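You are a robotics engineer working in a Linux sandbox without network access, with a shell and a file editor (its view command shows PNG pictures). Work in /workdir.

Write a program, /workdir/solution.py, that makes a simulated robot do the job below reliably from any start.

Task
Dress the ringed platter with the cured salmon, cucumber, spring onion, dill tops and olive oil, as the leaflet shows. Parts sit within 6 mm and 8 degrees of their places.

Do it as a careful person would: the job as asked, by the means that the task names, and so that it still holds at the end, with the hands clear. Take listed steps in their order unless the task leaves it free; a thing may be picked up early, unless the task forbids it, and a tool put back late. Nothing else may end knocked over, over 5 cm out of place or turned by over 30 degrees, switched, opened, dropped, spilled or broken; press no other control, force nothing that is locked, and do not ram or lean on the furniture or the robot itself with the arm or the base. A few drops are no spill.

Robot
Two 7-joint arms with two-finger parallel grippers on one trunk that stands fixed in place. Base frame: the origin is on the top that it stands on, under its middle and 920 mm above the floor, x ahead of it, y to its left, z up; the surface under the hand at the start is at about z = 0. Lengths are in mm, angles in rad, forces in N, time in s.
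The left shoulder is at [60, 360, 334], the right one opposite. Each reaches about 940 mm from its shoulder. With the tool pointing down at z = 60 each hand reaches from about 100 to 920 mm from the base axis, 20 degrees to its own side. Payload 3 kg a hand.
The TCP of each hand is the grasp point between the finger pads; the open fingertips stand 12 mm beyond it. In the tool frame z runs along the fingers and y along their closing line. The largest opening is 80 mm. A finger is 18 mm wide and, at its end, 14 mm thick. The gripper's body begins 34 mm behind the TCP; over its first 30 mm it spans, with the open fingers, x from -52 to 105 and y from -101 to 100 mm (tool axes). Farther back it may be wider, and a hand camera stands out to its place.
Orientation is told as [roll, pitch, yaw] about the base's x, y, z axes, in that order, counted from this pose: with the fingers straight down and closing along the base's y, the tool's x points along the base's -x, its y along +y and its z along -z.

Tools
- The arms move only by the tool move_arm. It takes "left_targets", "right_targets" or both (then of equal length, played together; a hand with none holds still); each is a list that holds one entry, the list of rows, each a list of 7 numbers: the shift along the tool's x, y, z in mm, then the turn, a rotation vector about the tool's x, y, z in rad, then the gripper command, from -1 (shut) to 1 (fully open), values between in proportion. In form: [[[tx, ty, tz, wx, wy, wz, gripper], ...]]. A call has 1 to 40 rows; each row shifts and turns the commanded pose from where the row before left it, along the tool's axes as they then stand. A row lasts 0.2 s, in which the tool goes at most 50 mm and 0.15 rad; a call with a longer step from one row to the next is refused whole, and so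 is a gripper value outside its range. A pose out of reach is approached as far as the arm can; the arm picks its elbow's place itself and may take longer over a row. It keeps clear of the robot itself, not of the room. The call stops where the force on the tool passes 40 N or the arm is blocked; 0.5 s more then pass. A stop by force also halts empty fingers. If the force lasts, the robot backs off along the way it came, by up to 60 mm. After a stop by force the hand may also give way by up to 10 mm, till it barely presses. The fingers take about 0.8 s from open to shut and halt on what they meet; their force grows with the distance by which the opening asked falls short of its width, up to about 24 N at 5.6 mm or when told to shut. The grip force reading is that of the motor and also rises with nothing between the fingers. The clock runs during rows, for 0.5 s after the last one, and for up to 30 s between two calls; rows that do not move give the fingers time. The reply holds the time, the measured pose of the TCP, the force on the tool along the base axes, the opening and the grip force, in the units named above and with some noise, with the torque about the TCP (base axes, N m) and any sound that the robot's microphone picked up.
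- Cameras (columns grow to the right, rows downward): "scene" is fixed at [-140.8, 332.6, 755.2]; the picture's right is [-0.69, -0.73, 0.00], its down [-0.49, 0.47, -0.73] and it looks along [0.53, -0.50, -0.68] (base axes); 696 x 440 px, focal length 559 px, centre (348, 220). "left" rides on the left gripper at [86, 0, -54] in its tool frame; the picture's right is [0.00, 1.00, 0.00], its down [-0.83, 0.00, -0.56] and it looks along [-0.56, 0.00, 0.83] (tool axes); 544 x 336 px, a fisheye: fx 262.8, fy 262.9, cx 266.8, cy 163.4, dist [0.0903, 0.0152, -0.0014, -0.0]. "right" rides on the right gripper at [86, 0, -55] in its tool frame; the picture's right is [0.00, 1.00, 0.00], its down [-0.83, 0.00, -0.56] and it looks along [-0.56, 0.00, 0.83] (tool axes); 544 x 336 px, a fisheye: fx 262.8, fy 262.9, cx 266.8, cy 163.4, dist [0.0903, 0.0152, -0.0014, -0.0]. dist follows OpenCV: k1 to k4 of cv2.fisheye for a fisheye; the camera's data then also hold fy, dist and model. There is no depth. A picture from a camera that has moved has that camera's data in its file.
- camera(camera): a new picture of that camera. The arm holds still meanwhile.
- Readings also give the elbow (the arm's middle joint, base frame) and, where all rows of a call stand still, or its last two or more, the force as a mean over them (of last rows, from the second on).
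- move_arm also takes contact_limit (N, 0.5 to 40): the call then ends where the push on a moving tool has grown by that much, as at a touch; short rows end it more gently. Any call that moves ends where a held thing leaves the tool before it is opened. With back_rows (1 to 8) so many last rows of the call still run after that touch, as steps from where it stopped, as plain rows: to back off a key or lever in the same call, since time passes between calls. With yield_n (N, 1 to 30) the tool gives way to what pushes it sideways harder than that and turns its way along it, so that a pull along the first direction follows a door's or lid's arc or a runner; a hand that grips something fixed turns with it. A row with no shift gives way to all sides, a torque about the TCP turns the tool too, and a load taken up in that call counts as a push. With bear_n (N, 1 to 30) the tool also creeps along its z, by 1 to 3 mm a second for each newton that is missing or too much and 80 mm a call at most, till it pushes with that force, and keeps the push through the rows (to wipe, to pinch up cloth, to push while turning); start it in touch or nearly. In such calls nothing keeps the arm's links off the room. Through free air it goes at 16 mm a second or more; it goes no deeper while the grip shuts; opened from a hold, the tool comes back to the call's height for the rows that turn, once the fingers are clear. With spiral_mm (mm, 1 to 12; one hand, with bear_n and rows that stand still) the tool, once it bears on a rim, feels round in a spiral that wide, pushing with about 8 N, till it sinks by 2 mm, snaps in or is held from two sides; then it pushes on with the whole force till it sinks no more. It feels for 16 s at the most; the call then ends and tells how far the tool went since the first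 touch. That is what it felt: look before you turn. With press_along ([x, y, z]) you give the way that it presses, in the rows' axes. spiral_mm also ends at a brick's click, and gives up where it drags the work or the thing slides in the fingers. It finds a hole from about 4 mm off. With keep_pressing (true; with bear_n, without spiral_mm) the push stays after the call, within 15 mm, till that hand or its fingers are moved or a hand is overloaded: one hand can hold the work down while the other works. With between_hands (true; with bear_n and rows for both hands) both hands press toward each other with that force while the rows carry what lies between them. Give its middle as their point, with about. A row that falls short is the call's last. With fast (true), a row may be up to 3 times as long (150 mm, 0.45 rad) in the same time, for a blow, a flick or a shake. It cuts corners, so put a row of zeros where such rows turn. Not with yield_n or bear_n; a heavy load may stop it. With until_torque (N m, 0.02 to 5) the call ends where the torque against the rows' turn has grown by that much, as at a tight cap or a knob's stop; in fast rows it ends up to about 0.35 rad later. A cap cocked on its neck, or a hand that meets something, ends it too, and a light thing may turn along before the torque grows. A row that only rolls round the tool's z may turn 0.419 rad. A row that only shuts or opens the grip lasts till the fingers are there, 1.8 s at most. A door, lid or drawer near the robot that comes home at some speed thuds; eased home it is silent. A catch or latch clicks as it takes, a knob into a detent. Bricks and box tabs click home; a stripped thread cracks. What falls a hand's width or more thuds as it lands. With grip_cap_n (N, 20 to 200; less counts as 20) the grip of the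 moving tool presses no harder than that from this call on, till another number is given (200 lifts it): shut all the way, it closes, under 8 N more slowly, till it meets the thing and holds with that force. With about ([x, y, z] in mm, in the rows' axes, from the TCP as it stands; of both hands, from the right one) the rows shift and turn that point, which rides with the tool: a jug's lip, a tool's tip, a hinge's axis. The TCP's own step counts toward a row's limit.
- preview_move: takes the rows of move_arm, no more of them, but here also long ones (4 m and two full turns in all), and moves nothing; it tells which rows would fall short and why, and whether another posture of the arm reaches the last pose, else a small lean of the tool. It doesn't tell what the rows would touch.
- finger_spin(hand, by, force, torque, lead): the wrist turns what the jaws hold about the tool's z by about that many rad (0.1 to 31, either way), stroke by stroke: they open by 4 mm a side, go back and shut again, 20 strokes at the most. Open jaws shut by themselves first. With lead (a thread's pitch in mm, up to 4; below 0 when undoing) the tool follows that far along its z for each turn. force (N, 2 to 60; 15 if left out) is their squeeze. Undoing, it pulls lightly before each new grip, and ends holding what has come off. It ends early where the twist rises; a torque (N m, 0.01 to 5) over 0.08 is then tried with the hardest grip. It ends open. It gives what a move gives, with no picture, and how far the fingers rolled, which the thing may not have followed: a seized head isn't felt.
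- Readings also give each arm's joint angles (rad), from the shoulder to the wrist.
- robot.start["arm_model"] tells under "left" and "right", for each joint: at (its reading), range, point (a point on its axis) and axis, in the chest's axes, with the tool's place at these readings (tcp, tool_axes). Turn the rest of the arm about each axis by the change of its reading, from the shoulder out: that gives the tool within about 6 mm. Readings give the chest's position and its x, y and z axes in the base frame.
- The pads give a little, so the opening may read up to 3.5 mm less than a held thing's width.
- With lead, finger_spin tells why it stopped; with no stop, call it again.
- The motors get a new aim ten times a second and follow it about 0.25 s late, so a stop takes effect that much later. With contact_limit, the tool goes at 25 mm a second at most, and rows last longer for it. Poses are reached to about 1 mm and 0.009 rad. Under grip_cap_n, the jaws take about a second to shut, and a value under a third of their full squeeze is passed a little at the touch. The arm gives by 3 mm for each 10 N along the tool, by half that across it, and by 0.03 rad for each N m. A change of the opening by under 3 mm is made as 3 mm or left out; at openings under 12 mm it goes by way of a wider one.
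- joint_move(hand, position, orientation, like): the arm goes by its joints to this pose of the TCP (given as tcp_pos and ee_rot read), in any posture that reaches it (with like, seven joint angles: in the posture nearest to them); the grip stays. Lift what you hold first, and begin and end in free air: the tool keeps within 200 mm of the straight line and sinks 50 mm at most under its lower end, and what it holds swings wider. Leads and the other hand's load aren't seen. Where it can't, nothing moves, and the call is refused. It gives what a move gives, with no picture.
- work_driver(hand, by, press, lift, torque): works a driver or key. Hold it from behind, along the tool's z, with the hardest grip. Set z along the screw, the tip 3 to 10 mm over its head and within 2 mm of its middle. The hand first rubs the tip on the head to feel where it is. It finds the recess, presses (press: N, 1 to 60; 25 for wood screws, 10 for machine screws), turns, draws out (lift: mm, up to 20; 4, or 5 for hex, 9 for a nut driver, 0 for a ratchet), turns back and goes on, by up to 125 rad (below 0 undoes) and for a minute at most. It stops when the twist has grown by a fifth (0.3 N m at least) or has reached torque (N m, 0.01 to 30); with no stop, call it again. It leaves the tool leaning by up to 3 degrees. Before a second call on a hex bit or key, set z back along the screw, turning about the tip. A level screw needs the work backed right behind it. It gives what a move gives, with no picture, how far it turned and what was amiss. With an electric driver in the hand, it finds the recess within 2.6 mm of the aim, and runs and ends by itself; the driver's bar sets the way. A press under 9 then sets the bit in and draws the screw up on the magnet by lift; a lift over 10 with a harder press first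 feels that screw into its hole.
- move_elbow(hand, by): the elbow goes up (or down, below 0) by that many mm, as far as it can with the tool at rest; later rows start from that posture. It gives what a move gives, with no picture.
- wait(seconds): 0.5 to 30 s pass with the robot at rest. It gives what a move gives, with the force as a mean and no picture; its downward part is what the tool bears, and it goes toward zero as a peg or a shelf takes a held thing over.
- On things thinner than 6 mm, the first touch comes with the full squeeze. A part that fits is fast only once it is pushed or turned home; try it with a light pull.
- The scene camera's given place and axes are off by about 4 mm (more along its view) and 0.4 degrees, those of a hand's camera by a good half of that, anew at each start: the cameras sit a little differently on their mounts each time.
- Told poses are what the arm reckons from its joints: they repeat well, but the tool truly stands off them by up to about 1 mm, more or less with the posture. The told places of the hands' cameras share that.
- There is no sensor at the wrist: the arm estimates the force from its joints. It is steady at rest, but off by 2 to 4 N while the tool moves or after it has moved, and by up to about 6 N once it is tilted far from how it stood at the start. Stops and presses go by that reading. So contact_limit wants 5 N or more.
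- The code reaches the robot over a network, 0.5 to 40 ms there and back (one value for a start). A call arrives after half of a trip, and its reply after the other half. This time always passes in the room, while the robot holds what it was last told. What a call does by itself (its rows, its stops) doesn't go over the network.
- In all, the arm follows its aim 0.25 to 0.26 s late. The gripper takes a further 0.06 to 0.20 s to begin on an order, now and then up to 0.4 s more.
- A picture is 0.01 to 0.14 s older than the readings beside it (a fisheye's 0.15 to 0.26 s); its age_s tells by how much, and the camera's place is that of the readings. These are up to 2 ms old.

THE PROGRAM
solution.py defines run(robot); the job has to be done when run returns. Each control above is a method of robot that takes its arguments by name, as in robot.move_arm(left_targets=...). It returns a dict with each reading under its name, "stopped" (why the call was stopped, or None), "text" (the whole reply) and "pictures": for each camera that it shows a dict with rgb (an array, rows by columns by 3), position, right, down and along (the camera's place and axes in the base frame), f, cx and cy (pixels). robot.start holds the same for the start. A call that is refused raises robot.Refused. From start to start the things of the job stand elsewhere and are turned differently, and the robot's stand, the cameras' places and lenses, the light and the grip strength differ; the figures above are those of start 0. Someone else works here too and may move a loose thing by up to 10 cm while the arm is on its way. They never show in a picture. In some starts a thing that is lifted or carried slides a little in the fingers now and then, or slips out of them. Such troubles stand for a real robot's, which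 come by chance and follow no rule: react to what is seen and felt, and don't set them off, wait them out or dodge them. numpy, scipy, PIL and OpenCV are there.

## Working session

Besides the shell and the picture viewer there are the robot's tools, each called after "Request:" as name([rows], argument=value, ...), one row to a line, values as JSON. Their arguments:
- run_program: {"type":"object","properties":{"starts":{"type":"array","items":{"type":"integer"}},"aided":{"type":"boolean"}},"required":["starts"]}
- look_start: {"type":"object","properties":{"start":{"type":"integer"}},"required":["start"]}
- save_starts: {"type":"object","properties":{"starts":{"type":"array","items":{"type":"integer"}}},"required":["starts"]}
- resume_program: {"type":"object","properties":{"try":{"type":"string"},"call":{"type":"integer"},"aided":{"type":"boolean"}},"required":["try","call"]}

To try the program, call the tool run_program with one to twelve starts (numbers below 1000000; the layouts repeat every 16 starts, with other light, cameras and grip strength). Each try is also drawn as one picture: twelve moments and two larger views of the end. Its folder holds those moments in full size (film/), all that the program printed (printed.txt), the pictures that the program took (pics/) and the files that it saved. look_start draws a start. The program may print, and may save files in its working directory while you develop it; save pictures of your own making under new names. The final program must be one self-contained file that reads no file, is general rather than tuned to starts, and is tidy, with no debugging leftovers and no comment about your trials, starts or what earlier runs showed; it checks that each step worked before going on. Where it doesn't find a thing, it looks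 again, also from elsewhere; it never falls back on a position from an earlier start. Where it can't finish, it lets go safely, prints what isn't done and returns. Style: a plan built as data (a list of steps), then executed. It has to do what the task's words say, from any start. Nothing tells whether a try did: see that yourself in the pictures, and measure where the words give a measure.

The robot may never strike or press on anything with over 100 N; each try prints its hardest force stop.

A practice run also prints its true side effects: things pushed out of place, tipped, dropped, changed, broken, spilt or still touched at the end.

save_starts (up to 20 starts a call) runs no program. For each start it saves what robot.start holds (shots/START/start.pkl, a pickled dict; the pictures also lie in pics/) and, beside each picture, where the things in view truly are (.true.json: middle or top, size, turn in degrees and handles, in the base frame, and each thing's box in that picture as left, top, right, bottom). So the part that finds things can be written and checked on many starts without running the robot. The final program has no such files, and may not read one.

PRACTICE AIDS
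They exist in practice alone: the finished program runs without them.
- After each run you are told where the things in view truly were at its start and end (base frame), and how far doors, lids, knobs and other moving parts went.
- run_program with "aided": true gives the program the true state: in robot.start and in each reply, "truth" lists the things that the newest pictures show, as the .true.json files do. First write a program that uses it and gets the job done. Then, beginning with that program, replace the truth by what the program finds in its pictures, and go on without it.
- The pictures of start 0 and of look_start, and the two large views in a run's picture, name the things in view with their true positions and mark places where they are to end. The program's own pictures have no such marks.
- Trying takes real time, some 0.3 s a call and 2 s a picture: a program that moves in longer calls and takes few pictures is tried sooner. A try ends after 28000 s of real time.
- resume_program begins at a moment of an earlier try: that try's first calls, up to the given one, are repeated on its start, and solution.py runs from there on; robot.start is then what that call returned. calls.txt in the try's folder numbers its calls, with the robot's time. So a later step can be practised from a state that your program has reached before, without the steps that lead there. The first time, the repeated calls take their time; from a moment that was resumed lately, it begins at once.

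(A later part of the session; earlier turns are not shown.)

```bash
cd /workdir/dev && ls -la . src && cat src/00_head.py src/10_geom.py src/20_chain.py
```

```text
.:
total 72
drwxr-xr-x 3 agent agent  4096 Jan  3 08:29 .
drwxr-xr-x 8 agent agent  4096 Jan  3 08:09 ..
-rw-r--r-- 1 agent agent  1817 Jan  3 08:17 base.py
-rw-r--r-- 1 agent agent  1398 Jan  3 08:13 cam.py
-rw-r--r-- 1 agent agent  1209 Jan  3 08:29 fake.py
-rw-r--r-- 1 agent agent  1384 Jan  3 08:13 kin0.py
-rw-r--r-- 1 agent agent  1851 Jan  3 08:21 kin1.py
-rw-r--r-- 1 agent agent 11350 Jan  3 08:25 lib.py
-rwxr-xr-x 1 agent agent   216 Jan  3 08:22 mk.sh
-rw-r--r-- 1 agent agent   628 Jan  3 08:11 mont.py
drwxr-xr-x 2 agent agent  4096 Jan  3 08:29 src
-rw-r--r-- 1 agent agent  1053 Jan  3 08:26 t1.py
-rw-r--r-- 1 agent agent   482 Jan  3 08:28 t2.py
-rw-r--r-- 1 agent agent  2892 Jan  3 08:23 x_cal.py
-rw-r--r-- 1 agent agent  3178 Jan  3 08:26 x_cal2.py
-rw-r--r-- 1 agent agent  2100 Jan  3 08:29 x_collect.py

src:
total 52
drwxr-xr-x 2 agent agent  4096 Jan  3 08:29 .
drwxr-xr-x 3 agent agent  4096 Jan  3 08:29 ..
-rw-r--r-- 1 agent agent   731 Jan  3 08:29 00_head.py
-rw-r--r-- 1 agent agent  2837 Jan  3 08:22 10_geom.py
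-rw-r--r-- 1 agent agent  7864 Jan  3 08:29 20_chain.py
-rw-r--r-- 1 agent agent  5808 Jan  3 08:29 30_scene.py
-rw-r--r-- 1 agent agent   934 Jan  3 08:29 40_view.py
-rw-r--r-- 1 agent agent 12684 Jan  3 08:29 60_arm.py
"""Dress the ringed platter as its leaflet shows.

The hand cameras map the counter and measure each part; a model of the arms and of the counter
chooses the hand, the grasp and the way. Lengths are in mm, angles in rad, poses are 4 x 4
matrices in the base frame.
"""
from collections import namedtuple
from dataclasses import dataclass, field, replace

import cv2
import numpy as np
from scipy import ndimage
from scipy.optimize import least_squares
from scipy.sparse.csgraph import dijkstra
from scipy.spatial.transform import Rotation

UP = np.array([0.0, 0.0, 1.0])
DOWNWARD = np.diag([-1.0, 1.0, -1.0])
DEG = np.pi / 180


class Setback(Exception):
    """A step did not work out; it may be tried again from a fresh look."""
# ---------------------------------------------------------------- geometry


def norm(v):
    return np.linalg.norm(v, axis=-1)


def unit(v):
    v = np.asarray(v, float)
    return v / np.maximum(norm(v), 1e-9)[..., None]


def angle_between(a, b):
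    return np.arccos(np.clip(np.sum(unit(a) * unit(b), axis=-1), -1, 1))


def heading(angle):
    angle = np.asarray(angle, float)
    return np.stack([np.cos(angle), np.sin(angle), np.zeros_like(angle)], -1)


def turn(axis, angle):
    """Rotation matrices about one unit axis, for an angle or an array of angles."""
    k = np.cross(np.eye(3), axis)
    angle = np.asarray(angle, float)[..., None, None]
    return np.eye(3) + np.sin(angle) * k + (1 - np.cos(angle)) * (k @ k)


def swing(a, b):
    """The least rotation that takes direction a to direction b."""
    axis = np.cross(a, b)
    if norm(axis) < 1e-6:
        axis = np.cross(a, np.eye(3)[np.argmin(np.abs(a))])
    return turn(unit(axis), angle_between(a, b))


def pose(position=(0, 0, 0), rotation=np.eye(3)):
    position, rotation = np.asarray(position, float), np.asarray(rotation, float)
    result = np.zeros(np.broadcast_shapes(position.shape[:-1], rotation.shape[:-2]) + (4, 4))
    result[..., :3, :3], result[..., :3, 3], result[..., 3, 3] = rotation, position, 1
    return result


def inverse(frames):
    back = np.swapaxes(frames[..., :3, :3], -1, -2)
    return pose(-(back @ frames[..., :3, 3:])[..., 0], back)


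def shifted(frames, by):
    return pose(frames[..., :3, 3] + by, frames[..., :3, :3])


def carried(frames, points):
    """Points (n, 3), given in a frame or in each of many, as points of the base frame."""
    return points @ np.swapaxes(frames[..., :3, :3], -1, -2) + frames[..., None, :3, 3]


def rotation_vector(matrix):
    return Rotation.from_matrix(matrix).as_rotvec()


def rotation_matrix(vector):
    return Rotation.from_rotvec(vector).as_matrix()


def beads(capsules):
    """Balls (x, y, z, radius) that fill capsules given as (from, to, radius)."""
    rows = []
    for a, b, radius in capsules:
        count = 2 + int(norm(np.subtract(b, a)) / max(0.7 * radius, 4))
        rows += [(*point, radius) for point in np.linspace(a, b, count)]
    return np.array(rows)


def prism_distance(sideways, upward):
    """Signed distance from a prism, from the signed distances across it and along it."""
    outside = np.hypot(np.maximum(sideways, 0), np.maximum(upward, 0))
    return outside + np.minimum(np.maximum(sideways, upward), 0)


def ball_gap(a, radii_a, b, radii_b):
    """The least gap between two sets of balls; a holds one set for each posture."""
    square = (a * a).sum(-1)[..., None] + (b * b).sum(-1)[..., None, :]
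    square = square - 2 * a @ np.swapaxes(b, -1, -2)
    return ((np.sqrt(np.maximum(square, 0)) - radii_b).min(-1) - radii_a).min(-1)
# ---------------------------------------------------------------- the robot's body

STRETCHED = np.array([0, 0, 0, 0, 0, np.pi, 0])

# Capsules of each link of the right arm, stretched upward, measured from its shoulder.
LINK_CAPSULES = [
    [((0, 0, -334), (0, 0, -260), 72), ((-95, 40, -334), (-95, -40, -334), 60),
     ((-45, 38, -300), (-45, -38, -300), 55)],
    [((0, 0, -220), (0, 0, -150), 58), ((0, 0, -150), (0, -70, 0), 57),
     ((0, -82, 0), (0, 0, 0), 58)],
    [((0, 0, 0), (0, 82, 0), 58), ((0, 70, 0), (0, 0, 150), 57)],
    [((0, 0, 190), (0, 0, 245), 57), ((0, 0, 245), (82, 60, 316), 56)],
    [((82, 0, 316), (82, -62, 316), 55), ((82, -60, 316), (0, 0, 395), 55)],
    [((0, 0, 400), (0, 0, 480), 57), ((0, 30, 510), (0, 85, 600), 38),
     ((0, 85, 600), (0, 90, 680), 38), ((0, 80, 700), (0, 0, 700), 50)],
    [((0, 0, 700), (88, 0, 700), 48), ((88, 0, 738), (88, 0, 670), 46)],
    [((88, 0, 660), (88, 0, 620), 45)],
]
# Capsules of the right hand in its tool frame: body, wrist handle, camera, bracket, cable.
HAND_CAPSULES = [
    ((0, -78, -56), (0, 78, -56), 26), ((0, -78, -84), (0, 78, -84), 28),
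    ((0, -25, -122), (0, -62, -122), 27), ((88, -6, -58), (88, 6, -58), 19),
    ((30, 0, -104), (76, 0, -72), 16), ((-37, 0, -50), (-37, 0, -100), 16),
]
# Sections of a finger: z in the tool frame, half its width, its thickness.
FINGER_SECTIONS = [(12, 9, 14), (5, 9, 15), (-3, 9, 16), (-11, 10, 22), (-20, 10, 27),
                   (-30, 10, 28)]
MAST = beads([((-85, 0, 0), (-95, 0, 1000), 48), ((-60, 0, 120), (40, 0, 120), 52),
              ((0, 0, 0), (0, 0, 60), 60)])


def finger_points(gap):
    return np.array([(x * half, side * (gap / 2 + y * thick), z)
                     for z, half, thick in FINGER_SECTIONS for side in (-1, 1)
                     for x in (-1, 0, 1) for y in (0, 0.5, 1)])


class Chain:
    """Kinematics and bulk of one arm. Methods take many postures or poses at once."""

    def __init__(self, model, chest):
        self.low, self.high = np.array(model["range"]).T
        self.axes, self.points = unit(model["axis"]), np.array(model["point"]) + chest
        self.rest = np.array(model["at"])
        axes = Rotation.from_matrix(np.array(model["tool_axes"]).T).as_matrix()
        links = self.links(STRETCHED)
        self.axes = (links[:7, :3, :3] @ self.axes[..., None])[..., 0].round()
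        self.points = carried(links[:7], self.points[:, None])[:, 0]
        self.tool = links[7] @ pose(np.array(model["tcp"]) + chest, axes)
        self.rest = STRETCHED
        self.signs = self.axes.sum(1)
        self.shoulder = self.points[0]
        mirror = np.array([1, -np.sign(self.shoulder[1]), 1, 1])
        groups = [beads(group) * mirror + [*self.shoulder, 0] for group in LINK_CAPSULES]
        self.hand = beads(HAND_CAPSULES) * mirror
        fingers = [((0, -26, 2), (0, 26, 2), 13), ((0, -40, -20), (0, 40, -20), 14)]
        hand = beads(HAND_CAPSULES + fingers) * mirror
        groups.append(np.c_[carried(self.tool, hand[:, :3]), hand[:, 3]])
        self.groups = groups
        self.owner = np.concatenate([[k] * len(group) for k, group in enumerate(groups)])
        self.radii = np.concatenate(groups)[:, 3]

    def joint(self, k, angle):
        rotation = turn(self.axes[k], angle - self.rest[k])
        return pose(self.points[k] - rotation @ self.points[k], rotation)

    def links(self, q):
        frames = [np.broadcast_to(np.eye(4), q.shape[:-1] + (4, 4))]
        for k in range(7):
            frames.append(frames[-1] @ self.joint(k, q[..., k]))
        return np.stack(frames, -3)

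    def tool_pose(self, q):
        return self.links(q)[..., 7, :, :] @ self.tool

    def balls(self, q):
        links = self.links(q)
        return np.concatenate([carried(links[..., min(k, 7), :, :], group[:, :3])
                               for k, group in enumerate(self.groups)], -2)

    def leeway(self, q):
        """How far the joint nearest to an end of its range is from it."""
        return np.minimum(q - self.low, self.high - q).min(-1)

    def own_gap(self, balls):
        """The least gap between links of this arm that can meet."""
        gaps = []
        for near, far in ((self.owner <= 2, self.owner >= 5), (self.owner == 5, self.owner == 8)):
            gaps.append(ball_gap(balls[..., near, :], self.radii[near],
                                 balls[..., far, :], self.radii[far]))
        return np.minimum(gaps[0], gaps[1] + 15)

    def postures(self, targets):
        """All postures that reach each target, for a range of the last joint's angle.

        Returns the postures and, for each, the number of its target.
        """
        shoulder, elbow, wrist = self.shoulder, self.points[3], self.points[4]
        q7 = np.linspace(self.low[6] + 0.1, self.high[6] - 0.1, 72)
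        link6 = targets[:, None] @ inverse(self.tool) @ inverse(self.joint(6, q7))
        seen = carried(inverse(link6), shoulder[None])[..., 0, :] - wrist
        upper, lower = shoulder - elbow, wrist - elbow
        cosine = (upper @ upper + lower @ lower - norm(seen) ** 2) / (2 * norm(upper) * norm(lower))
        q4 = 2 * np.pi - angle_between(upper, lower) - np.arccos(np.clip(cosine, -1, 1))
        wanted = carried(self.joint(3, -q4), shoulder[None])[..., 0, :] - wrist
        ratio = wanted[..., 2] / np.maximum(np.hypot(seen[..., 0], seen[..., 2]), 1e-9)
        reached = (np.abs(cosine) < 0.985) & (np.abs(ratio) < 1)
        found = []
        for bend in (-1, 1):
            a6 = bend * np.arccos(np.clip(ratio, -1, 1)) - np.arctan2(seen[..., 0], seen[..., 2])
            r6 = turn(self.axes[5], a6)
            bent = (r6 @ seen[..., None])[..., 0]
            a5 = np.arctan2(wanted[..., 1], wanted[..., 0]) - np.arctan2(bent[..., 1], bent[..., 0])
            r = link6[..., :3, :3] @ np.swapaxes(turn(self.axes[3], q4) @ turn(UP, a5) @ r6, -1, -2)
            for way in (-1, 1):
                found.append(np.stack([
                    self.signs[0] * np.arctan2(way * r[..., 1, 2], way * r[..., 0, 2]),
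                    way * np.arccos(np.clip(r[..., 2, 2], -1, 1)),
                    self.signs[2] * np.arctan2(way * r[..., 2, 1], -way * r[..., 2, 0]),
                    q4, self.signs[4] * a5, a6 + np.pi, q7 + 0 * q4], -1))
        middle = (self.low + self.high) / 2
        q = (np.stack(found, 2) - middle + np.pi) % (2 * np.pi) - np.pi + middle
        valid = reached[..., None] & (self.leeway(q) > 0.04)
        return q[valid], np.nonzero(valid)[0]

    def follow(self, q, shift, steps):
        """The postures on a straight move of the tool, by the least motion of the joints.

        Returns them as (n, steps + 1, 7), and whether each move stays within reach.
        """
        start = self.tool_pose(q)
        track, good = [q], np.ones(len(q), bool)
        for k in range(1, steps + 1):
            aim = shifted(start, shift * k / steps)
            for _ in range(3):
                links = self.links(q)
                tool = links[:, 7] @ self.tool
                axes = (links[:, :7, :3, :3] @ self.axes[..., None])[..., 0]
                arms = tool[:, None, :3, 3] - carried(links[:, :7], self.points[:, None])[:, :, 0]
                columns = np.concatenate([np.cross(axes, arms) / 1000, axes], -1)
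                twist = np.cross(tool[:, :3, :3], aim[:, :3, :3], axis=1).sum(-1) / 2
                error = np.concatenate([(aim - tool)[:, :3, 3] / 1000, twist], -1)
                square = np.swapaxes(columns, 1, 2) @ columns + 1e-5 * np.eye(6)
                q = q + (columns @ np.linalg.solve(square, error[..., None]))[..., 0]
            rate = np.abs(q - track[-1]).max(-1) * steps / np.maximum(norm(shift), 1)
            good &= (norm(error) < 1e-3) & (self.leeway(q) > 0.04) & (rate < 0.014)
            track.append(q)
        return np.stack(track, 1), good
```

```bash
cd /workdir/dev && cat src/30_scene.py src/40_view.py src/60_arm.py
```

```text
# ---------------------------------------------------------------- the things on the counter


@dataclass(frozen=True)
class Kind:
    """A kind of part. All are round; heights run along the axis from the lower end."""
    name: str
    colour: str
    bulk: tuple       # cylinders (from, to, radius) that enclose it
    outline: tuple    # circles (height, radius) that span what the cameras measure
    handle: tuple     # the heights between which the pads may hold it
    width: float      # the opening at which the pads touch it
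    squeeze: tuple    # the least and the most grip force, N
    stiffness: float  # grip force for each mm that the opening falls short of the width

    @property
    def height(self):
        return self.bulk[-1][1]

    @property
    def radius(self):
        return self.bulk[-1][2]

    @property
    def slender(self):
        return len(self.bulk) > 1


OIL = Kind("olive oil dish", "yellow", ((0, 27, 24.5),), ((17, 21.5), (27, 22.3)),
           (10, 27), 47.5, (12, 30), 4.0)
CUP = Kind("cucumber cup", "green", ((0, 26, 23),), ((0, 23), (26, 23)),
           (8, 26), 46.0, (8, 16), 3.0)
CURL = Kind("cucumber curl", "green", ((0, 27, 22.5),), ((0, 21.7), (25, 21.7)),
            (8, 25), 44.5, (7, 16), 2.8)
SALMON = Kind("salmon roll", "red", ((0, 30, 14),), ((0, 13), (27.5, 13.5)),
              (2, 28), 27.5, (3.5, 7), 1.45)
ONION = Kind("spring onion brush", "green", ((0, 48, 6.5), (48, 64, 9)), ((0, 6.1), (46, 6.1)),
             (34, 58), 12.4, (6, 24), 6.0)
DILL = Kind("dill top", "green", ((0, 44, 2.5), (44, 54, 9), (54, 72, 15)), ((0, 2.3), (38, 2.3)),
            (56, 68), 32.0, (2.2, 6.8), 3.0)


@dataclass(eq=False)
class Part:
    kind: Kind
    foot: np.ndarray
    axis: np.ndarray

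    def at(self, height):
        return self.foot + self.axis * height

    @property
    def middle(self):
        return self.at(self.kind.height / 2)

    @property
    def tilt(self):
        return angle_between(self.axis, UP)

    @property
    def frame(self):
        return pose(self.foot, swing(UP, self.axis))

    def moved(self, frame):
        return Part(self.kind, carried(frame, self.foot[None])[0], frame[:3, :3] @ self.axis)

    def balls(self):
        return beads([(self.at(a + min(r, b - a) / 2), self.at(b - min(r, b - a) / 2), r)
                      for a, b, r in self.kind.bulk])

    def distance(self, points):
        height = (points - self.foot) @ self.axis
        across = norm(points - self.foot - height[..., None] * self.axis)
        return np.min([prism_distance(across - r, np.abs(height - (a + b) / 2) - (b - a) / 2)
                       for a, b, r in self.kind.bulk], 0)


PLATTER_RADIUS, PLATTER_RIM, PLATTER_FLOOR = 115.0, 14.0, 9.0
RING_CIRCLE, RING_RADIUS = 68.0, 29.0
BOARD_TOP, PLATE_TOP = 8.0, 28.0
RACK_SIZE = np.array([200.0, 40.0, 26.0])
LEAFLET_SIZE = np.array([193.0, 420.0, 265.0])
WORK_WIDTH = 380.0
MAP_CORNER, MAP_CELL, MAP_SHAPE = np.array([90.0, -780.0]), 3.0, (240, 420)


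def map_cells():
    return MAP_CORNER + MAP_CELL * np.stack(np.indices(MAP_SHAPE), -1)


def map_lookup(grid, points):
    index = np.moveaxis((points[..., :2] - MAP_CORNER) / MAP_CELL, -1, 0)
    return ndimage.map_coordinates(grid, index, order=1, mode="nearest")


@dataclass
class Scene:
    """What is known of the counter."""
    platter: np.ndarray = None   # frame under its middle, x toward the ring nearest the leaflet
    leaflet: np.ndarray = None   # frame at the middle of its lower edge, x toward its back
    rack: np.ndarray = None      # frame under its middle, x along it
    boards: np.ndarray = None    # map of the signed distance from the cutting boards
    bare: np.ndarray = None      # map of how far the bare counter extends round each cell
    plates: list = field(default_factory=list)
    parts: list = field(default_factory=list)

    def support(self, points):
        """The height of the surface under each point."""
        height = np.where(map_lookup(self.boards, points) < 0, BOARD_TOP, 0.0)
        on_platter = norm(points[..., :2] - self.platter[:2, 3]) < PLATTER_RADIUS
        return np.where(on_platter, PLATTER_FLOOR, height)

    def leaflet_distance(self, points):
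        x, y, z = np.moveaxis(carried(inverse(self.leaflet), points), -1, 0)
        depth, width, height = LEAFLET_SIZE
        off_face = (z * depth - x * height) / np.hypot(depth, height)
        return prism_distance(np.abs(y) - width / 2, np.maximum(off_face, z - height))

    def rack_distance(self, points):
        x, y, z = np.moveaxis(carried(inverse(self.rack), points), -1, 0)
        across = prism_distance(np.abs(x) - RACK_SIZE[0] / 2, np.abs(y) - RACK_SIZE[1] / 2)
        return prism_distance(across, z - RACK_SIZE[2])

    def distance(self, points, but=()):
        """Signed distance of each point from everything known, except the parts in `but`."""
        z = points[..., 2]
        if self.leaflet is None:
            return z - LEAFLET_SIZE[2]
        unseen = prism_distance(WORK_WIDTH + 170 - np.abs(points[..., 1] - self.platter[1, 3]),
                                z - 290)
        result = np.minimum(self.leaflet_distance(points) - 6, unseen)
        low = points[z < 190]
        height = low[:, 2]
        gaps = [height, prism_distance(map_lookup(self.boards, low), height - BOARD_TOP)]
        discs = [(self.platter[:2, 3], PLATTER_RADIUS, PLATTER_RIM)] + self.plates
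        gaps += [prism_distance(norm(low[:, :2] - middle) - radius, height - top)
                 for middle, radius, top in discs]
        gaps += [part.distance(low) for part in self.parts if part not in but]
        if self.rack is not None:
            gaps.append(self.rack_distance(low))
        result[z < 190] = np.minimum(result[z < 190], np.min(gaps, 0))
        return result
# ---------------------------------------------------------------- pictures


class Lens:
    """A hand camera: its fisheye, and how it truly sits against where it is said to sit."""

    def __init__(self, picture):
        self.focal = np.array([picture["f"], picture["fy"]])
        self.centre = np.array([picture["cx"], picture["cy"]])
        self.terms = [*picture["dist"][::-1], 1.0]
        self.correction = np.eye(4)

    def project(self, points):
        across = np.maximum(np.hypot(points[..., 0], points[..., 1]), 1e-9)
        angle = np.minimum(np.arctan2(across, points[..., 2]), 1.8)
        bent = angle * np.polyval(self.terms, angle * angle)
        return points[..., :2] * (bent / across)[..., None] * self.focal + self.centre


def camera_pose(picture):
    axes = np.array([picture["right"], picture["down"], picture["along"]]).T
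    return pose(picture["position"], Rotation.from_matrix(axes).as_matrix())
# ---------------------------------------------------------------- moving an arm

BODY_MARGIN = 33.0    # what the robot keeps between its own links
ROOM_MARGIN = 18.0    # kept from the things on the counter while travelling
TRAVEL_FLOOR = 50.0   # nothing travels lower than this
TOUCH_FORCE = 5.0
JOINT_WEIGHTS = np.array([1.0, 1.0, 1.0, 1.0, 0.7, 0.7, 0.45])
EASY_POSTURE = np.array([0, -0.3, 0, 2.3, 0, 1.1, 0])


class Arm:
    """One arm of the robot: its readings, its moves and the checks before them."""

    def __init__(self, robot, side, scene):
        self.robot, self.side, self.scene = robot, side, scene
        self.other = None
        self.load = None   # the part in the fingers, in the tool frame
        start = robot.start
        self.chain = Chain(start["arm_model"][side], np.array(start["chest position"]))
        self.read(start)
        self.asked_gap = min(self.gap, 80.0)
        self.lens = Lens(start["pictures"][side])
        self.mount = inverse(self.tool) @ camera_pose(start["pictures"][side])
        self.fixtures = np.vstack([MAST, [*start["pictures"]["scene"]["position"], 25]])
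        self.random = np.random.default_rng(0)

    def read(self, reply):
        turned = Rotation.from_euler("xyz", reply[f"{self.side}_ee_rot"]).as_matrix()
        self.tool = pose(reply[f"{self.side}_tcp_pos"], turned @ DOWNWARD)
        self.q = np.array(reply[f"{self.side}_joint angles"])
        self.gap = reply[f"{self.side}_finger_gap"]
        self.grip_force = reply[f"{self.side}_grip_force"]
        return reply

    # -- checks

    def body_gap(self, q):
        """The least gap between this arm and the rest of the robot, for each posture."""
        chain, other = self.chain, self.other.chain
        balls = chain.balls(q)
        moving = chain.owner >= 2
        rest = np.vstack([np.c_[other.balls(self.other.q), other.radii], self.fixtures])
        return np.minimum(chain.own_gap(balls),
                          ball_gap(balls[..., moving, :], chain.radii[moving],
                                   rest[:, :3], rest[:, 3]))

    def link_gap(self, q):
        """The least gap between the links behind the hand and the things on the counter."""
        links = (self.chain.owner >= 3) & (self.chain.owner <= 7)
        gaps = self.scene.distance(self.chain.balls(q)[..., links, :]) - self.chain.radii[links]
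        return gaps.min(-1)

    def hand_gaps(self, tools, opening, but=()):
        """The least gaps of the fingers and of the hand's body, for each tool pose."""
        hand = self.chain.hand
        fingers = self.scene.distance(carried(tools, finger_points(opening)), but)
        body = self.scene.distance(carried(tools, hand[:, :3]), but) - hand[:, 3]
        return fingers.min(-1), body.min(-1)

    def travel_room(self, tools, load, but=()):
        """By how much the hand and its load exceed the room that they need to travel."""
        fingers = beads([((0, -46, 0), (0, 46, 0), 13)])
        balls = np.vstack([self.chain.hand, fingers] + ([load.balls()] if load else []))
        points = carried(tools, balls[:, :3])
        room = np.minimum(self.scene.distance(points, but) - ROOM_MARGIN,
                          points[..., 2] - TRAVEL_FLOOR)
        return (room - balls[:, 3]).min(-1)

    def slack(self, q):
        """By how much each posture exceeds all margins for travelling."""
        tools = self.chain.tool_pose(q)
        slack = [self.body_gap(q) - BODY_MARGIN, self.link_gap(q) - ROOM_MARGIN,
                 self.travel_room(tools, self.load)]
        if self.load and self.load.kind is OIL:
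            slack.append(7 - angle_between(tools[..., :3, :3] @ self.load.axis, UP) / DEG)
        return np.stack(slack, -1)

    def ranked_postures(self, tools, costs, near=None):
        """Postures for the tool poses, the handiest first, in batches of (postures, numbers)."""
        q, index = self.chain.postures(tools)
        way = norm((q - (self.q if near is None else near)) * JOINT_WEIGHTS)
        strain = 0.5 * np.abs(q[:, 2]) + 0.25 * np.abs(q[:, 4])
        strain += 3 * np.maximum(0.35 - self.chain.leeway(q), 0)
        order = np.argsort(costs[index] + 0.5 * way + strain)[:2400]
        for k in range(0, len(order), 40):
            yield q[order[k:k + 40]], index[order[k:k + 40]]

    # -- travelling by the joints

    def route(self, goal):
        """Postures that lead to the goal by straight joint moves, or None."""
        floor = np.minimum(self.slack(np.array([self.q, goal])).min(0) - 2, -2)

        def passable(a, b):
            q = np.linspace(a, b, 3 + int(norm((b - a) * JOINT_WEIGHTS) / 0.04))
            path = self.chain.tool_pose(q)[:, :3, 3]
            stray = norm(path - np.linspace(path[0], path[-1], len(path))).max()
            sink = min(path[0, 2], path[-1, 2]) - path[:, 2].min()
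            return stray < 150 and sink < 30 and (self.slack(q) > floor).all()

        if passable(self.q, goal):
            return [goal]
        ends = np.array([self.q, goal])
        outward = unit((self.chain.tool_pose(ends)[:, :3, 3] - self.chain.shoulder) * [1, 1, 0])
        nodes = [ends, EASY_POSTURE[None]]
        for shift in (UP * 120, UP * 60 + outward * 120):
            raised = self.chain.follow(ends, shift, 3)[0][:, 1:]
            nodes.append(np.linspace(raised[0], raised[1], 5).reshape(-1, 7))
        nodes = np.vstack(nodes)
        spread = self.random.uniform(0.05, 0.5, (400, 1)) * self.random.normal(size=(400, 7))
        extra = np.vstack([nodes[2:], self.level_postures(ends),
                           nodes[self.random.integers(len(nodes), size=400)] + spread])
        extra = extra[self.chain.leeway(extra) > 0.08]
        nodes = np.vstack([ends, extra[(self.slack(extra) > 0).all(-1)]])
        lengths = norm((nodes[:, None] - nodes) * JOINT_WEIGHTS)
        costs = lengths + 0.15 * lengths ** 2 + 0.3
        costs[0, 1] = costs[1, 0] = np.inf
        checked = set()
        for _ in range(400):
            total, before = dijkstra(costs, indices=0, return_predecessors=True)
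            if np.isinf(total[1]):
                break
            path = [1]
            while path[0] != 0:
                path.insert(0, before[path[0]])
            for a, b in zip(path, path[1:]):
                if (a, b) not in checked and not passable(nodes[a], nodes[b]):
                    costs[a, b] = costs[b, a] = np.inf
                    break
                checked.add((a, b))
            else:
                return list(nodes[path[1:]])
        return None

    def level_postures(self, ends):
        """Postures above the way between two others, with the tool tilted as at its end."""
        first, last = self.chain.tool_pose(ends)
        share = self.random.uniform(size=(40, 1))
        places = first[:3, 3] + share * (last - first)[:3, 3]
        places += self.random.uniform((0, -40, 10), (90, 40, 80), (40, 3))
        spins = turn(UP, self.random.uniform(-np.pi, np.pi, 40))
        q, index = self.chain.postures(pose(places, spins @ last[:3, :3]))
        between = ends[0] + share[index] * (ends[1] - ends[0])
        return q[np.argsort(norm((q - between) * JOINT_WEIGHTS))[:160:2]]

    def travel(self, goal):
        route = self.route(goal)
        if route is None:
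            raise Setback(f"no clear way for the {self.side} arm")
        for q in route:
            tool = self.chain.tool_pose(q)
            angles = Rotation.from_matrix(tool[:3, :3] @ DOWNWARD).as_euler("xyz")
            try:
                reply = self.robot.joint_move(hand=self.side, position=tool[:3, 3].tolist(),
                                              orientation=angles.tolist(), like=q.tolist())
            except self.robot.Refused as refusal:
                raise Setback(f"the {self.side} arm refused a move: {refusal}") from None
            if self.read(reply)["stopped"]:
                raise Setback(f"the {self.side} arm {reply['stopped']}")

    def travel_to_any(self, tools, costs):
        """Go to the handiest of the tool poses that is clear, and return its number."""
        setback, tries = Setback(f"no clear posture for the {self.side} arm"), 0
        for q, index in self.ranked_postures(tools, costs):
            clear = np.flatnonzero((self.slack(q) > 4).all(-1))
            if len(clear):
                try:
                    self.travel(q[clear[0]])
                    return index[clear[0]]
                except Setback as reason:
                    setback, tries = reason, tries + 1
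                    if tries == 3:
                        break
        raise setback

    def park(self):
        """Go high up to the arm's own side, unless it is there."""
        outward = np.sign(self.chain.shoulder[1])
        if outward * self.tool[1, 3] > 560 and self.tool[2, 3] > 330:
            return
        options = [(outward * a * DEG, reach, z) for a in (40, 55) for reach in (380, 470)
                   for z in (350, 400)]
        tools = np.array([pose(self.chain.shoulder * [1, 1, 0] + heading(a) * reach + UP * z,
                               turn(UP, a) @ DOWNWARD) for a, reach, z in options])
        self.travel_to_any(tools, np.zeros(len(tools)))

    # -- straight moves and the grip

    def rows(self, target, pace):
        """Rows for a straight move from where the tool is, `pace` mm a row at most."""
        change = inverse(self.tool) @ target
        spin = rotation_vector(change[:3, :3])
        count = int(np.clip(np.ceil(max(norm(change[:3, 3]) / pace, norm(spin) / 0.08)), 1, 40))
        return [[*(rotation_matrix(-spin * k / count) @ change[:3, 3] / count).tolist(),
                 *(spin / count).tolist(), self.asked_gap / 40 - 1] for k in range(count)]

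    def play(self, rows, **options):
        return self.read(self.robot.move_arm(**{f"{self.side}_targets": [rows]}, **options))

    def reaches(self, target):
        reply = self.robot.preview_move(**{f"{self.side}_targets": [self.rows(target, 40)]})
        return "fall short" not in reply["text"]

    def move(self, target, pace=25.0):
        return self.play(self.rows(target, pace))["stopped"]

    def feel(self, target, pace=5.0, force=TOUCH_FORCE):
        """Move slowly, and tell whether a touch ended the move."""
        return bool(self.play(self.rows(target, pace), contact_limit=force)["stopped"])

    def set_gap(self, *gaps):
        gaps = np.clip(gaps, 0, 80).tolist()
        self.asked_gap = gaps[-1]
        self.play([[0, 0, 0, 0, 0, 0, gap / 40 - 1] for gap in gaps])

    # -- looking

    def look(self):
        self.read(self.robot.wait(seconds=0.5))
        picture = self.robot.camera(camera=self.side)["pictures"][self.side]
        own = self.chain.owner <= 5
        bodies = np.vstack([np.c_[self.chain.balls(self.q), self.chain.radii][own], MAST,
                            np.c_[self.other.chain.balls(self.other.q), self.other.chain.radii]])
        return View(picture, self.lens, self.tool, self.gap, bodies)

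    def look_at(self, target, distance, slant, unlike=(), toward=None):
        """A picture of the target from that far, `slant` off the vertical.

        It is taken from another side than the views in `unlike`, and by preference from
        the side `toward`.
        """
        sides = heading(np.arange(0, 360, 20) * DEG)
        eyes = target + distance * (np.sin(slant) * sides + np.cos(slant) * UP)
        costs = np.zeros(len(sides)) if toward is None else 1.5 * angle_between(sides, toward)
        for view in unlike:
            apart = angle_between(sides, (view.eye - target) * [1, 1, 0])
            costs += 6 * np.maximum(85 * DEG - apart, 0)
        sight = target + np.linspace(0.3, 1, 12)[:, None] * (eyes - target)[:, None]
        columns = np.vstack([group for arm in (self, self.other) for group in arm.chain.groups[:1]])
        costs += 9 * (ball_gap(sight, 0, columns[:, :3], columns[:, 3]) < 25)
        if self.scene.leaflet is not None:
            costs += 3 * (self.scene.distance(sight).min(-1) < 12)
        turns = [(turn(UP, yaw * DEG) @ DOWNWARD @ turn(np.eye(3)[1], lean * DEG), abs(lean) / 60)
                 for yaw in range(0, 360, 30) for lean in (-50, -35, -18, 0, 20)]
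        rotations = np.array([rotation for rotation, _ in turns])
        tools = pose(eyes[:, None] - rotations @ self.mount[:3, 3], rotations)
        spot = self.lens.project(carried(inverse(tools @ self.mount), target[None])[..., 0, :])
        off = norm((spot - self.lens.centre - (0, -25)) / (130, 55))
        costs = costs[:, None] + [cost for _, cost in turns] + 0.3 * off
        self.travel_to_any(tools[off < 1], costs[off < 1])
        return self.look()
```

```bash
cd /workdir/dev && cat x_collect.py fake.py mk.sh mont.py cam.py; cat ../tr.py
```

```text
import pickle,time
LOG=[]
class View:
    def __init__(s,picture,lens,tool,gap,bodies):
        s.eye=np.array(picture['position']); LOG.append(dict(picture=picture,tool=tool,gap=gap,bodies=bodies.astype(np.float32),tag=TAG[0],side=TAG[1],truth=TAG[2]))
TAG=[None,None,None]
def run(robot):
    cam=robot.camera; T={}
    def note(d):
        for t in d.get('truth',[]): T.setdefault((t['name'],tuple(np.round(np.array(t['centre'])/1).tolist())),t)
    note(robot.start)
    def camera(camera):
        d=cam(camera=camera);TAG[1]=camera;TAG[2]=d.get('truth');note(d);return d
    robot.camera=camera
    t0=time.time();c0=time.process_time()
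    scene=Scene();L,R=Arm(robot,'left',scene),Arm(robot,'right',scene);L.other=R;R.other=L
    P=np.array([t for t in T.values() if 'platter' in t['name']][0]['centre'])*[1,1,0]
    try:
        L.park();TAG[0]='survey'
        for x,y in ((520,-480),(270,-480),(270,-260),(520,-260),(520,-40),(270,-40),(270,150),(520,150)):
            R.look_at(np.array([x,y,0.]),400,15*DEG,toward=np.array([400-x,-.3*(y+160),0.]))
        scene.platter=pose(P);scene.leaflet=pose(P+[217,-20,0]);scene.boards=np.full(MAP_SHAPE,50.)
        scene.parts=[Part(DILL,np.array(t['centre'])*[1,1,0],UP) for t in T.values() if 'onion' in t['name']]
        for A in (L,R):
            A.other.park();V=[];TAG[0]='cal'
            for d,s in ((270,15),(200,35),(200,35),(220,30)):
                V.append(A.look_at(P+UP*14,d,s*DEG,V[1:]))
        done=[]
        for t in sorted(T.values(),key=lambda t:np.arctan2(t['centre'][1]-P[1],t['centre'][0]-P[0])):
            c=np.array(t['centre'])
            if not any(k in t['name'] for k in ('cucumber c','cucumber r','salmon r','dill t','onion b','oil d')) or any(norm(c-x)<12 for x in done): continue
            done.append(c);TAG[0]=t;V=[]
            try:
                for k in range(2): V.append(R.look_at(c,175,32*DEG,V))
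            except Setback as e: print('setback',t['name'],c,e)
    finally:
        pickle.dump((LOG,list(T.values())),open('log.pkl','wb'));print(len(LOG),time.time()-t0,time.process_time()-c0)
"kinematic stand-in for the robot, to debug motion planning offline"
import pickle,numpy as np,sys
sys.path.insert(0,'/workdir')
import solution as S, os
from scipy.spatial.transform import Rotation
class Fake:
    class Refused(Exception): pass
    def __init__(s,n):
        os.chdir('/workdir');import tr
        s.start=pickle.load(open(f'/workdir/shots/{n}/start.pkl','rb'));s.start['truth']=tr.truth(n);s.d=dict(s.start);os.chdir('/tmp');s.n=0
        s.C={k:S.Chain(s.start['arm_model'][k],np.array([0,0,334.])) for k in ('left','right')}
        s.M={k:S.inverse(s.T(k))@S.camera_pose(s.start['pictures'][k]) for k in s.C}
    def T(s,k): return s.C[k].tool_pose(np.array(s.d[k+'_joint angles']))
    def joint_move(s,hand,position,orientation,like):
        s.n+=1;print(hand,np.round(position),np.round(like,1))
        s.d.update({hand+'_tcp_pos':position,hand+'_ee_rot':orientation,hand+'_joint angles':like});return s.d
    def wait(s,seconds): return s.d
    def camera(s,camera):
        T=s.T(camera)@s.M[camera];p=dict(s.start['pictures'][camera],position=T[:3,3],right=T[:3,0],down=T[:3,1],along=T[:3,2]);return {'pictures':{camera:p}}
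if __name__=='__main__': S.run(Fake(int(sys.argv[1])))
#!/bin/bash
# usage: mk.sh out file...   joins the source parts
out=$1; shift
python3 - "$out" "$@" <<'P'
import sys
open(sys.argv[1],'w').write('\n\n'.join(open(f).read().rstrip('\n')+'\n' for f in sys.argv[2:]))
P
import sys,cv2,numpy as np
def mont(ims,cols,path,scale=1.0,rot=False,labels=None):
    ims=[cv2.resize(np.ascontiguousarray(i[::-1,::-1] if rot else i),None,fx=scale,fy=scale,interpolation=cv2.INTER_CUBIC if scale>=1 else cv2.INTER_AREA) for i in ims]
    h=max(i.shape[0] for i in ims); w=max(i.shape[1] for i in ims)
    rows=(len(ims)+cols-1)//cols; W=np.zeros((h*rows,w*cols,3),np.uint8)
    for k,i in enumerate(ims):
        if labels: cv2.putText(i,str(labels[k]),(3,14),0,0.45,(255,255,0),1,cv2.LINE_AA)
        W[h*(k//cols):h*(k//cols)+i.shape[0],w*(k%cols):w*(k%cols)+i.shape[1]]=i
    cv2.imwrite(path,W[...,::-1])
import numpy as np, cv2
class View:
    def __init__(s,p):
        s.rgb=np.asarray(p['rgb']); s.pos=np.array(p['position'],float)
        s.R=np.array([p['right'],p['down'],p['along']],float)
        s.f=np.array([p['f'],p.get('fy',p['f'])]); s.c=np.array([p['cx'],p['cy']]); s.k=p.get('dist')
    def project(s,P):
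        q=(np.asarray(P,float)-s.pos)@s.R.T
        if s.k is None: return q[...,:2]/q[...,2:]*s.f+s.c
        r=np.maximum(np.hypot(q[...,0],q[...,1]),1e-9); t=np.arctan2(r,q[...,2]); t2=t*t;k=s.k
        return q[...,:2]*(t*(1+t2*(k[0]+t2*(k[1]+t2*(k[2]+t2*k[3]))))/r)[...,None]*s.f+s.c
    def rays(s,uv):
        m=(np.asarray(uv,float)-s.c)/s.f; d=np.maximum(np.linalg.norm(m,axis=-1),1e-9)
        if s.k is None: t=np.arctan(d)
        else:
            T=np.linspace(0,1.5,3000);t2=T*T;k=s.k; t=np.interp(d,T*(1+t2*(k[0]+t2*(k[1]+t2*(k[2]+t2*k[3])))),T)
        return np.concatenate([m*(np.sin(t)/d)[...,None],np.cos(t)[...,None]],-1)@s.R
    def at(s,uv,z):
        r=s.rays(uv); return s.pos+r*((z-s.pos[2])/r[...,2])[...,None]
    def plane(s,o,u,v,w,h,res):
        a,b=np.meshgrid((np.arange(w)-w/2)*res,(np.arange(h)-h/2)*res)
        uv=s.project(np.array(o)+a[...,None]*np.array(u)+b[...,None]*np.array(v)).astype(np.float32)
        return cv2.remap(s.rgb,uv[...,0],uv[...,1],cv2.INTER_CUBIC)
    def top(s,o,w,h,res): return s.plane(o,[0,-1,0],[-1,0,0],w,h,res)
import json,pickle,sys
def truth(s):
    out={}
    for c in ('scene','left','right'):
        for t in json.load(open(f'shots/{s}/pics/000_{c}.true.json'))['things']:
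            out[(t['name'],tuple(t['centre']))]=t
    return sorted(out.values(),key=lambda t:t['name'])
if __name__=='__main__':
  for s in range(16):
    d=pickle.load(open(f'shots/{s}/start.pkl','rb'))
    print('==',s,d['pictures']['scene']['position'],d['pictures']['scene']['f'],d['left_tcp_pos'],d['right_tcp_pos'],d['chest position'])
    last=None
    for t in truth(s):
        if t['name']!=last: print('\n ' if last else ' ',t['name'][:14],end=': ')
        last=t['name']
        print('(%d,%d,%d y%d t%d)'%(*t['centre'],t['yaw'],t['tilt']),end=' ')
    print()
```

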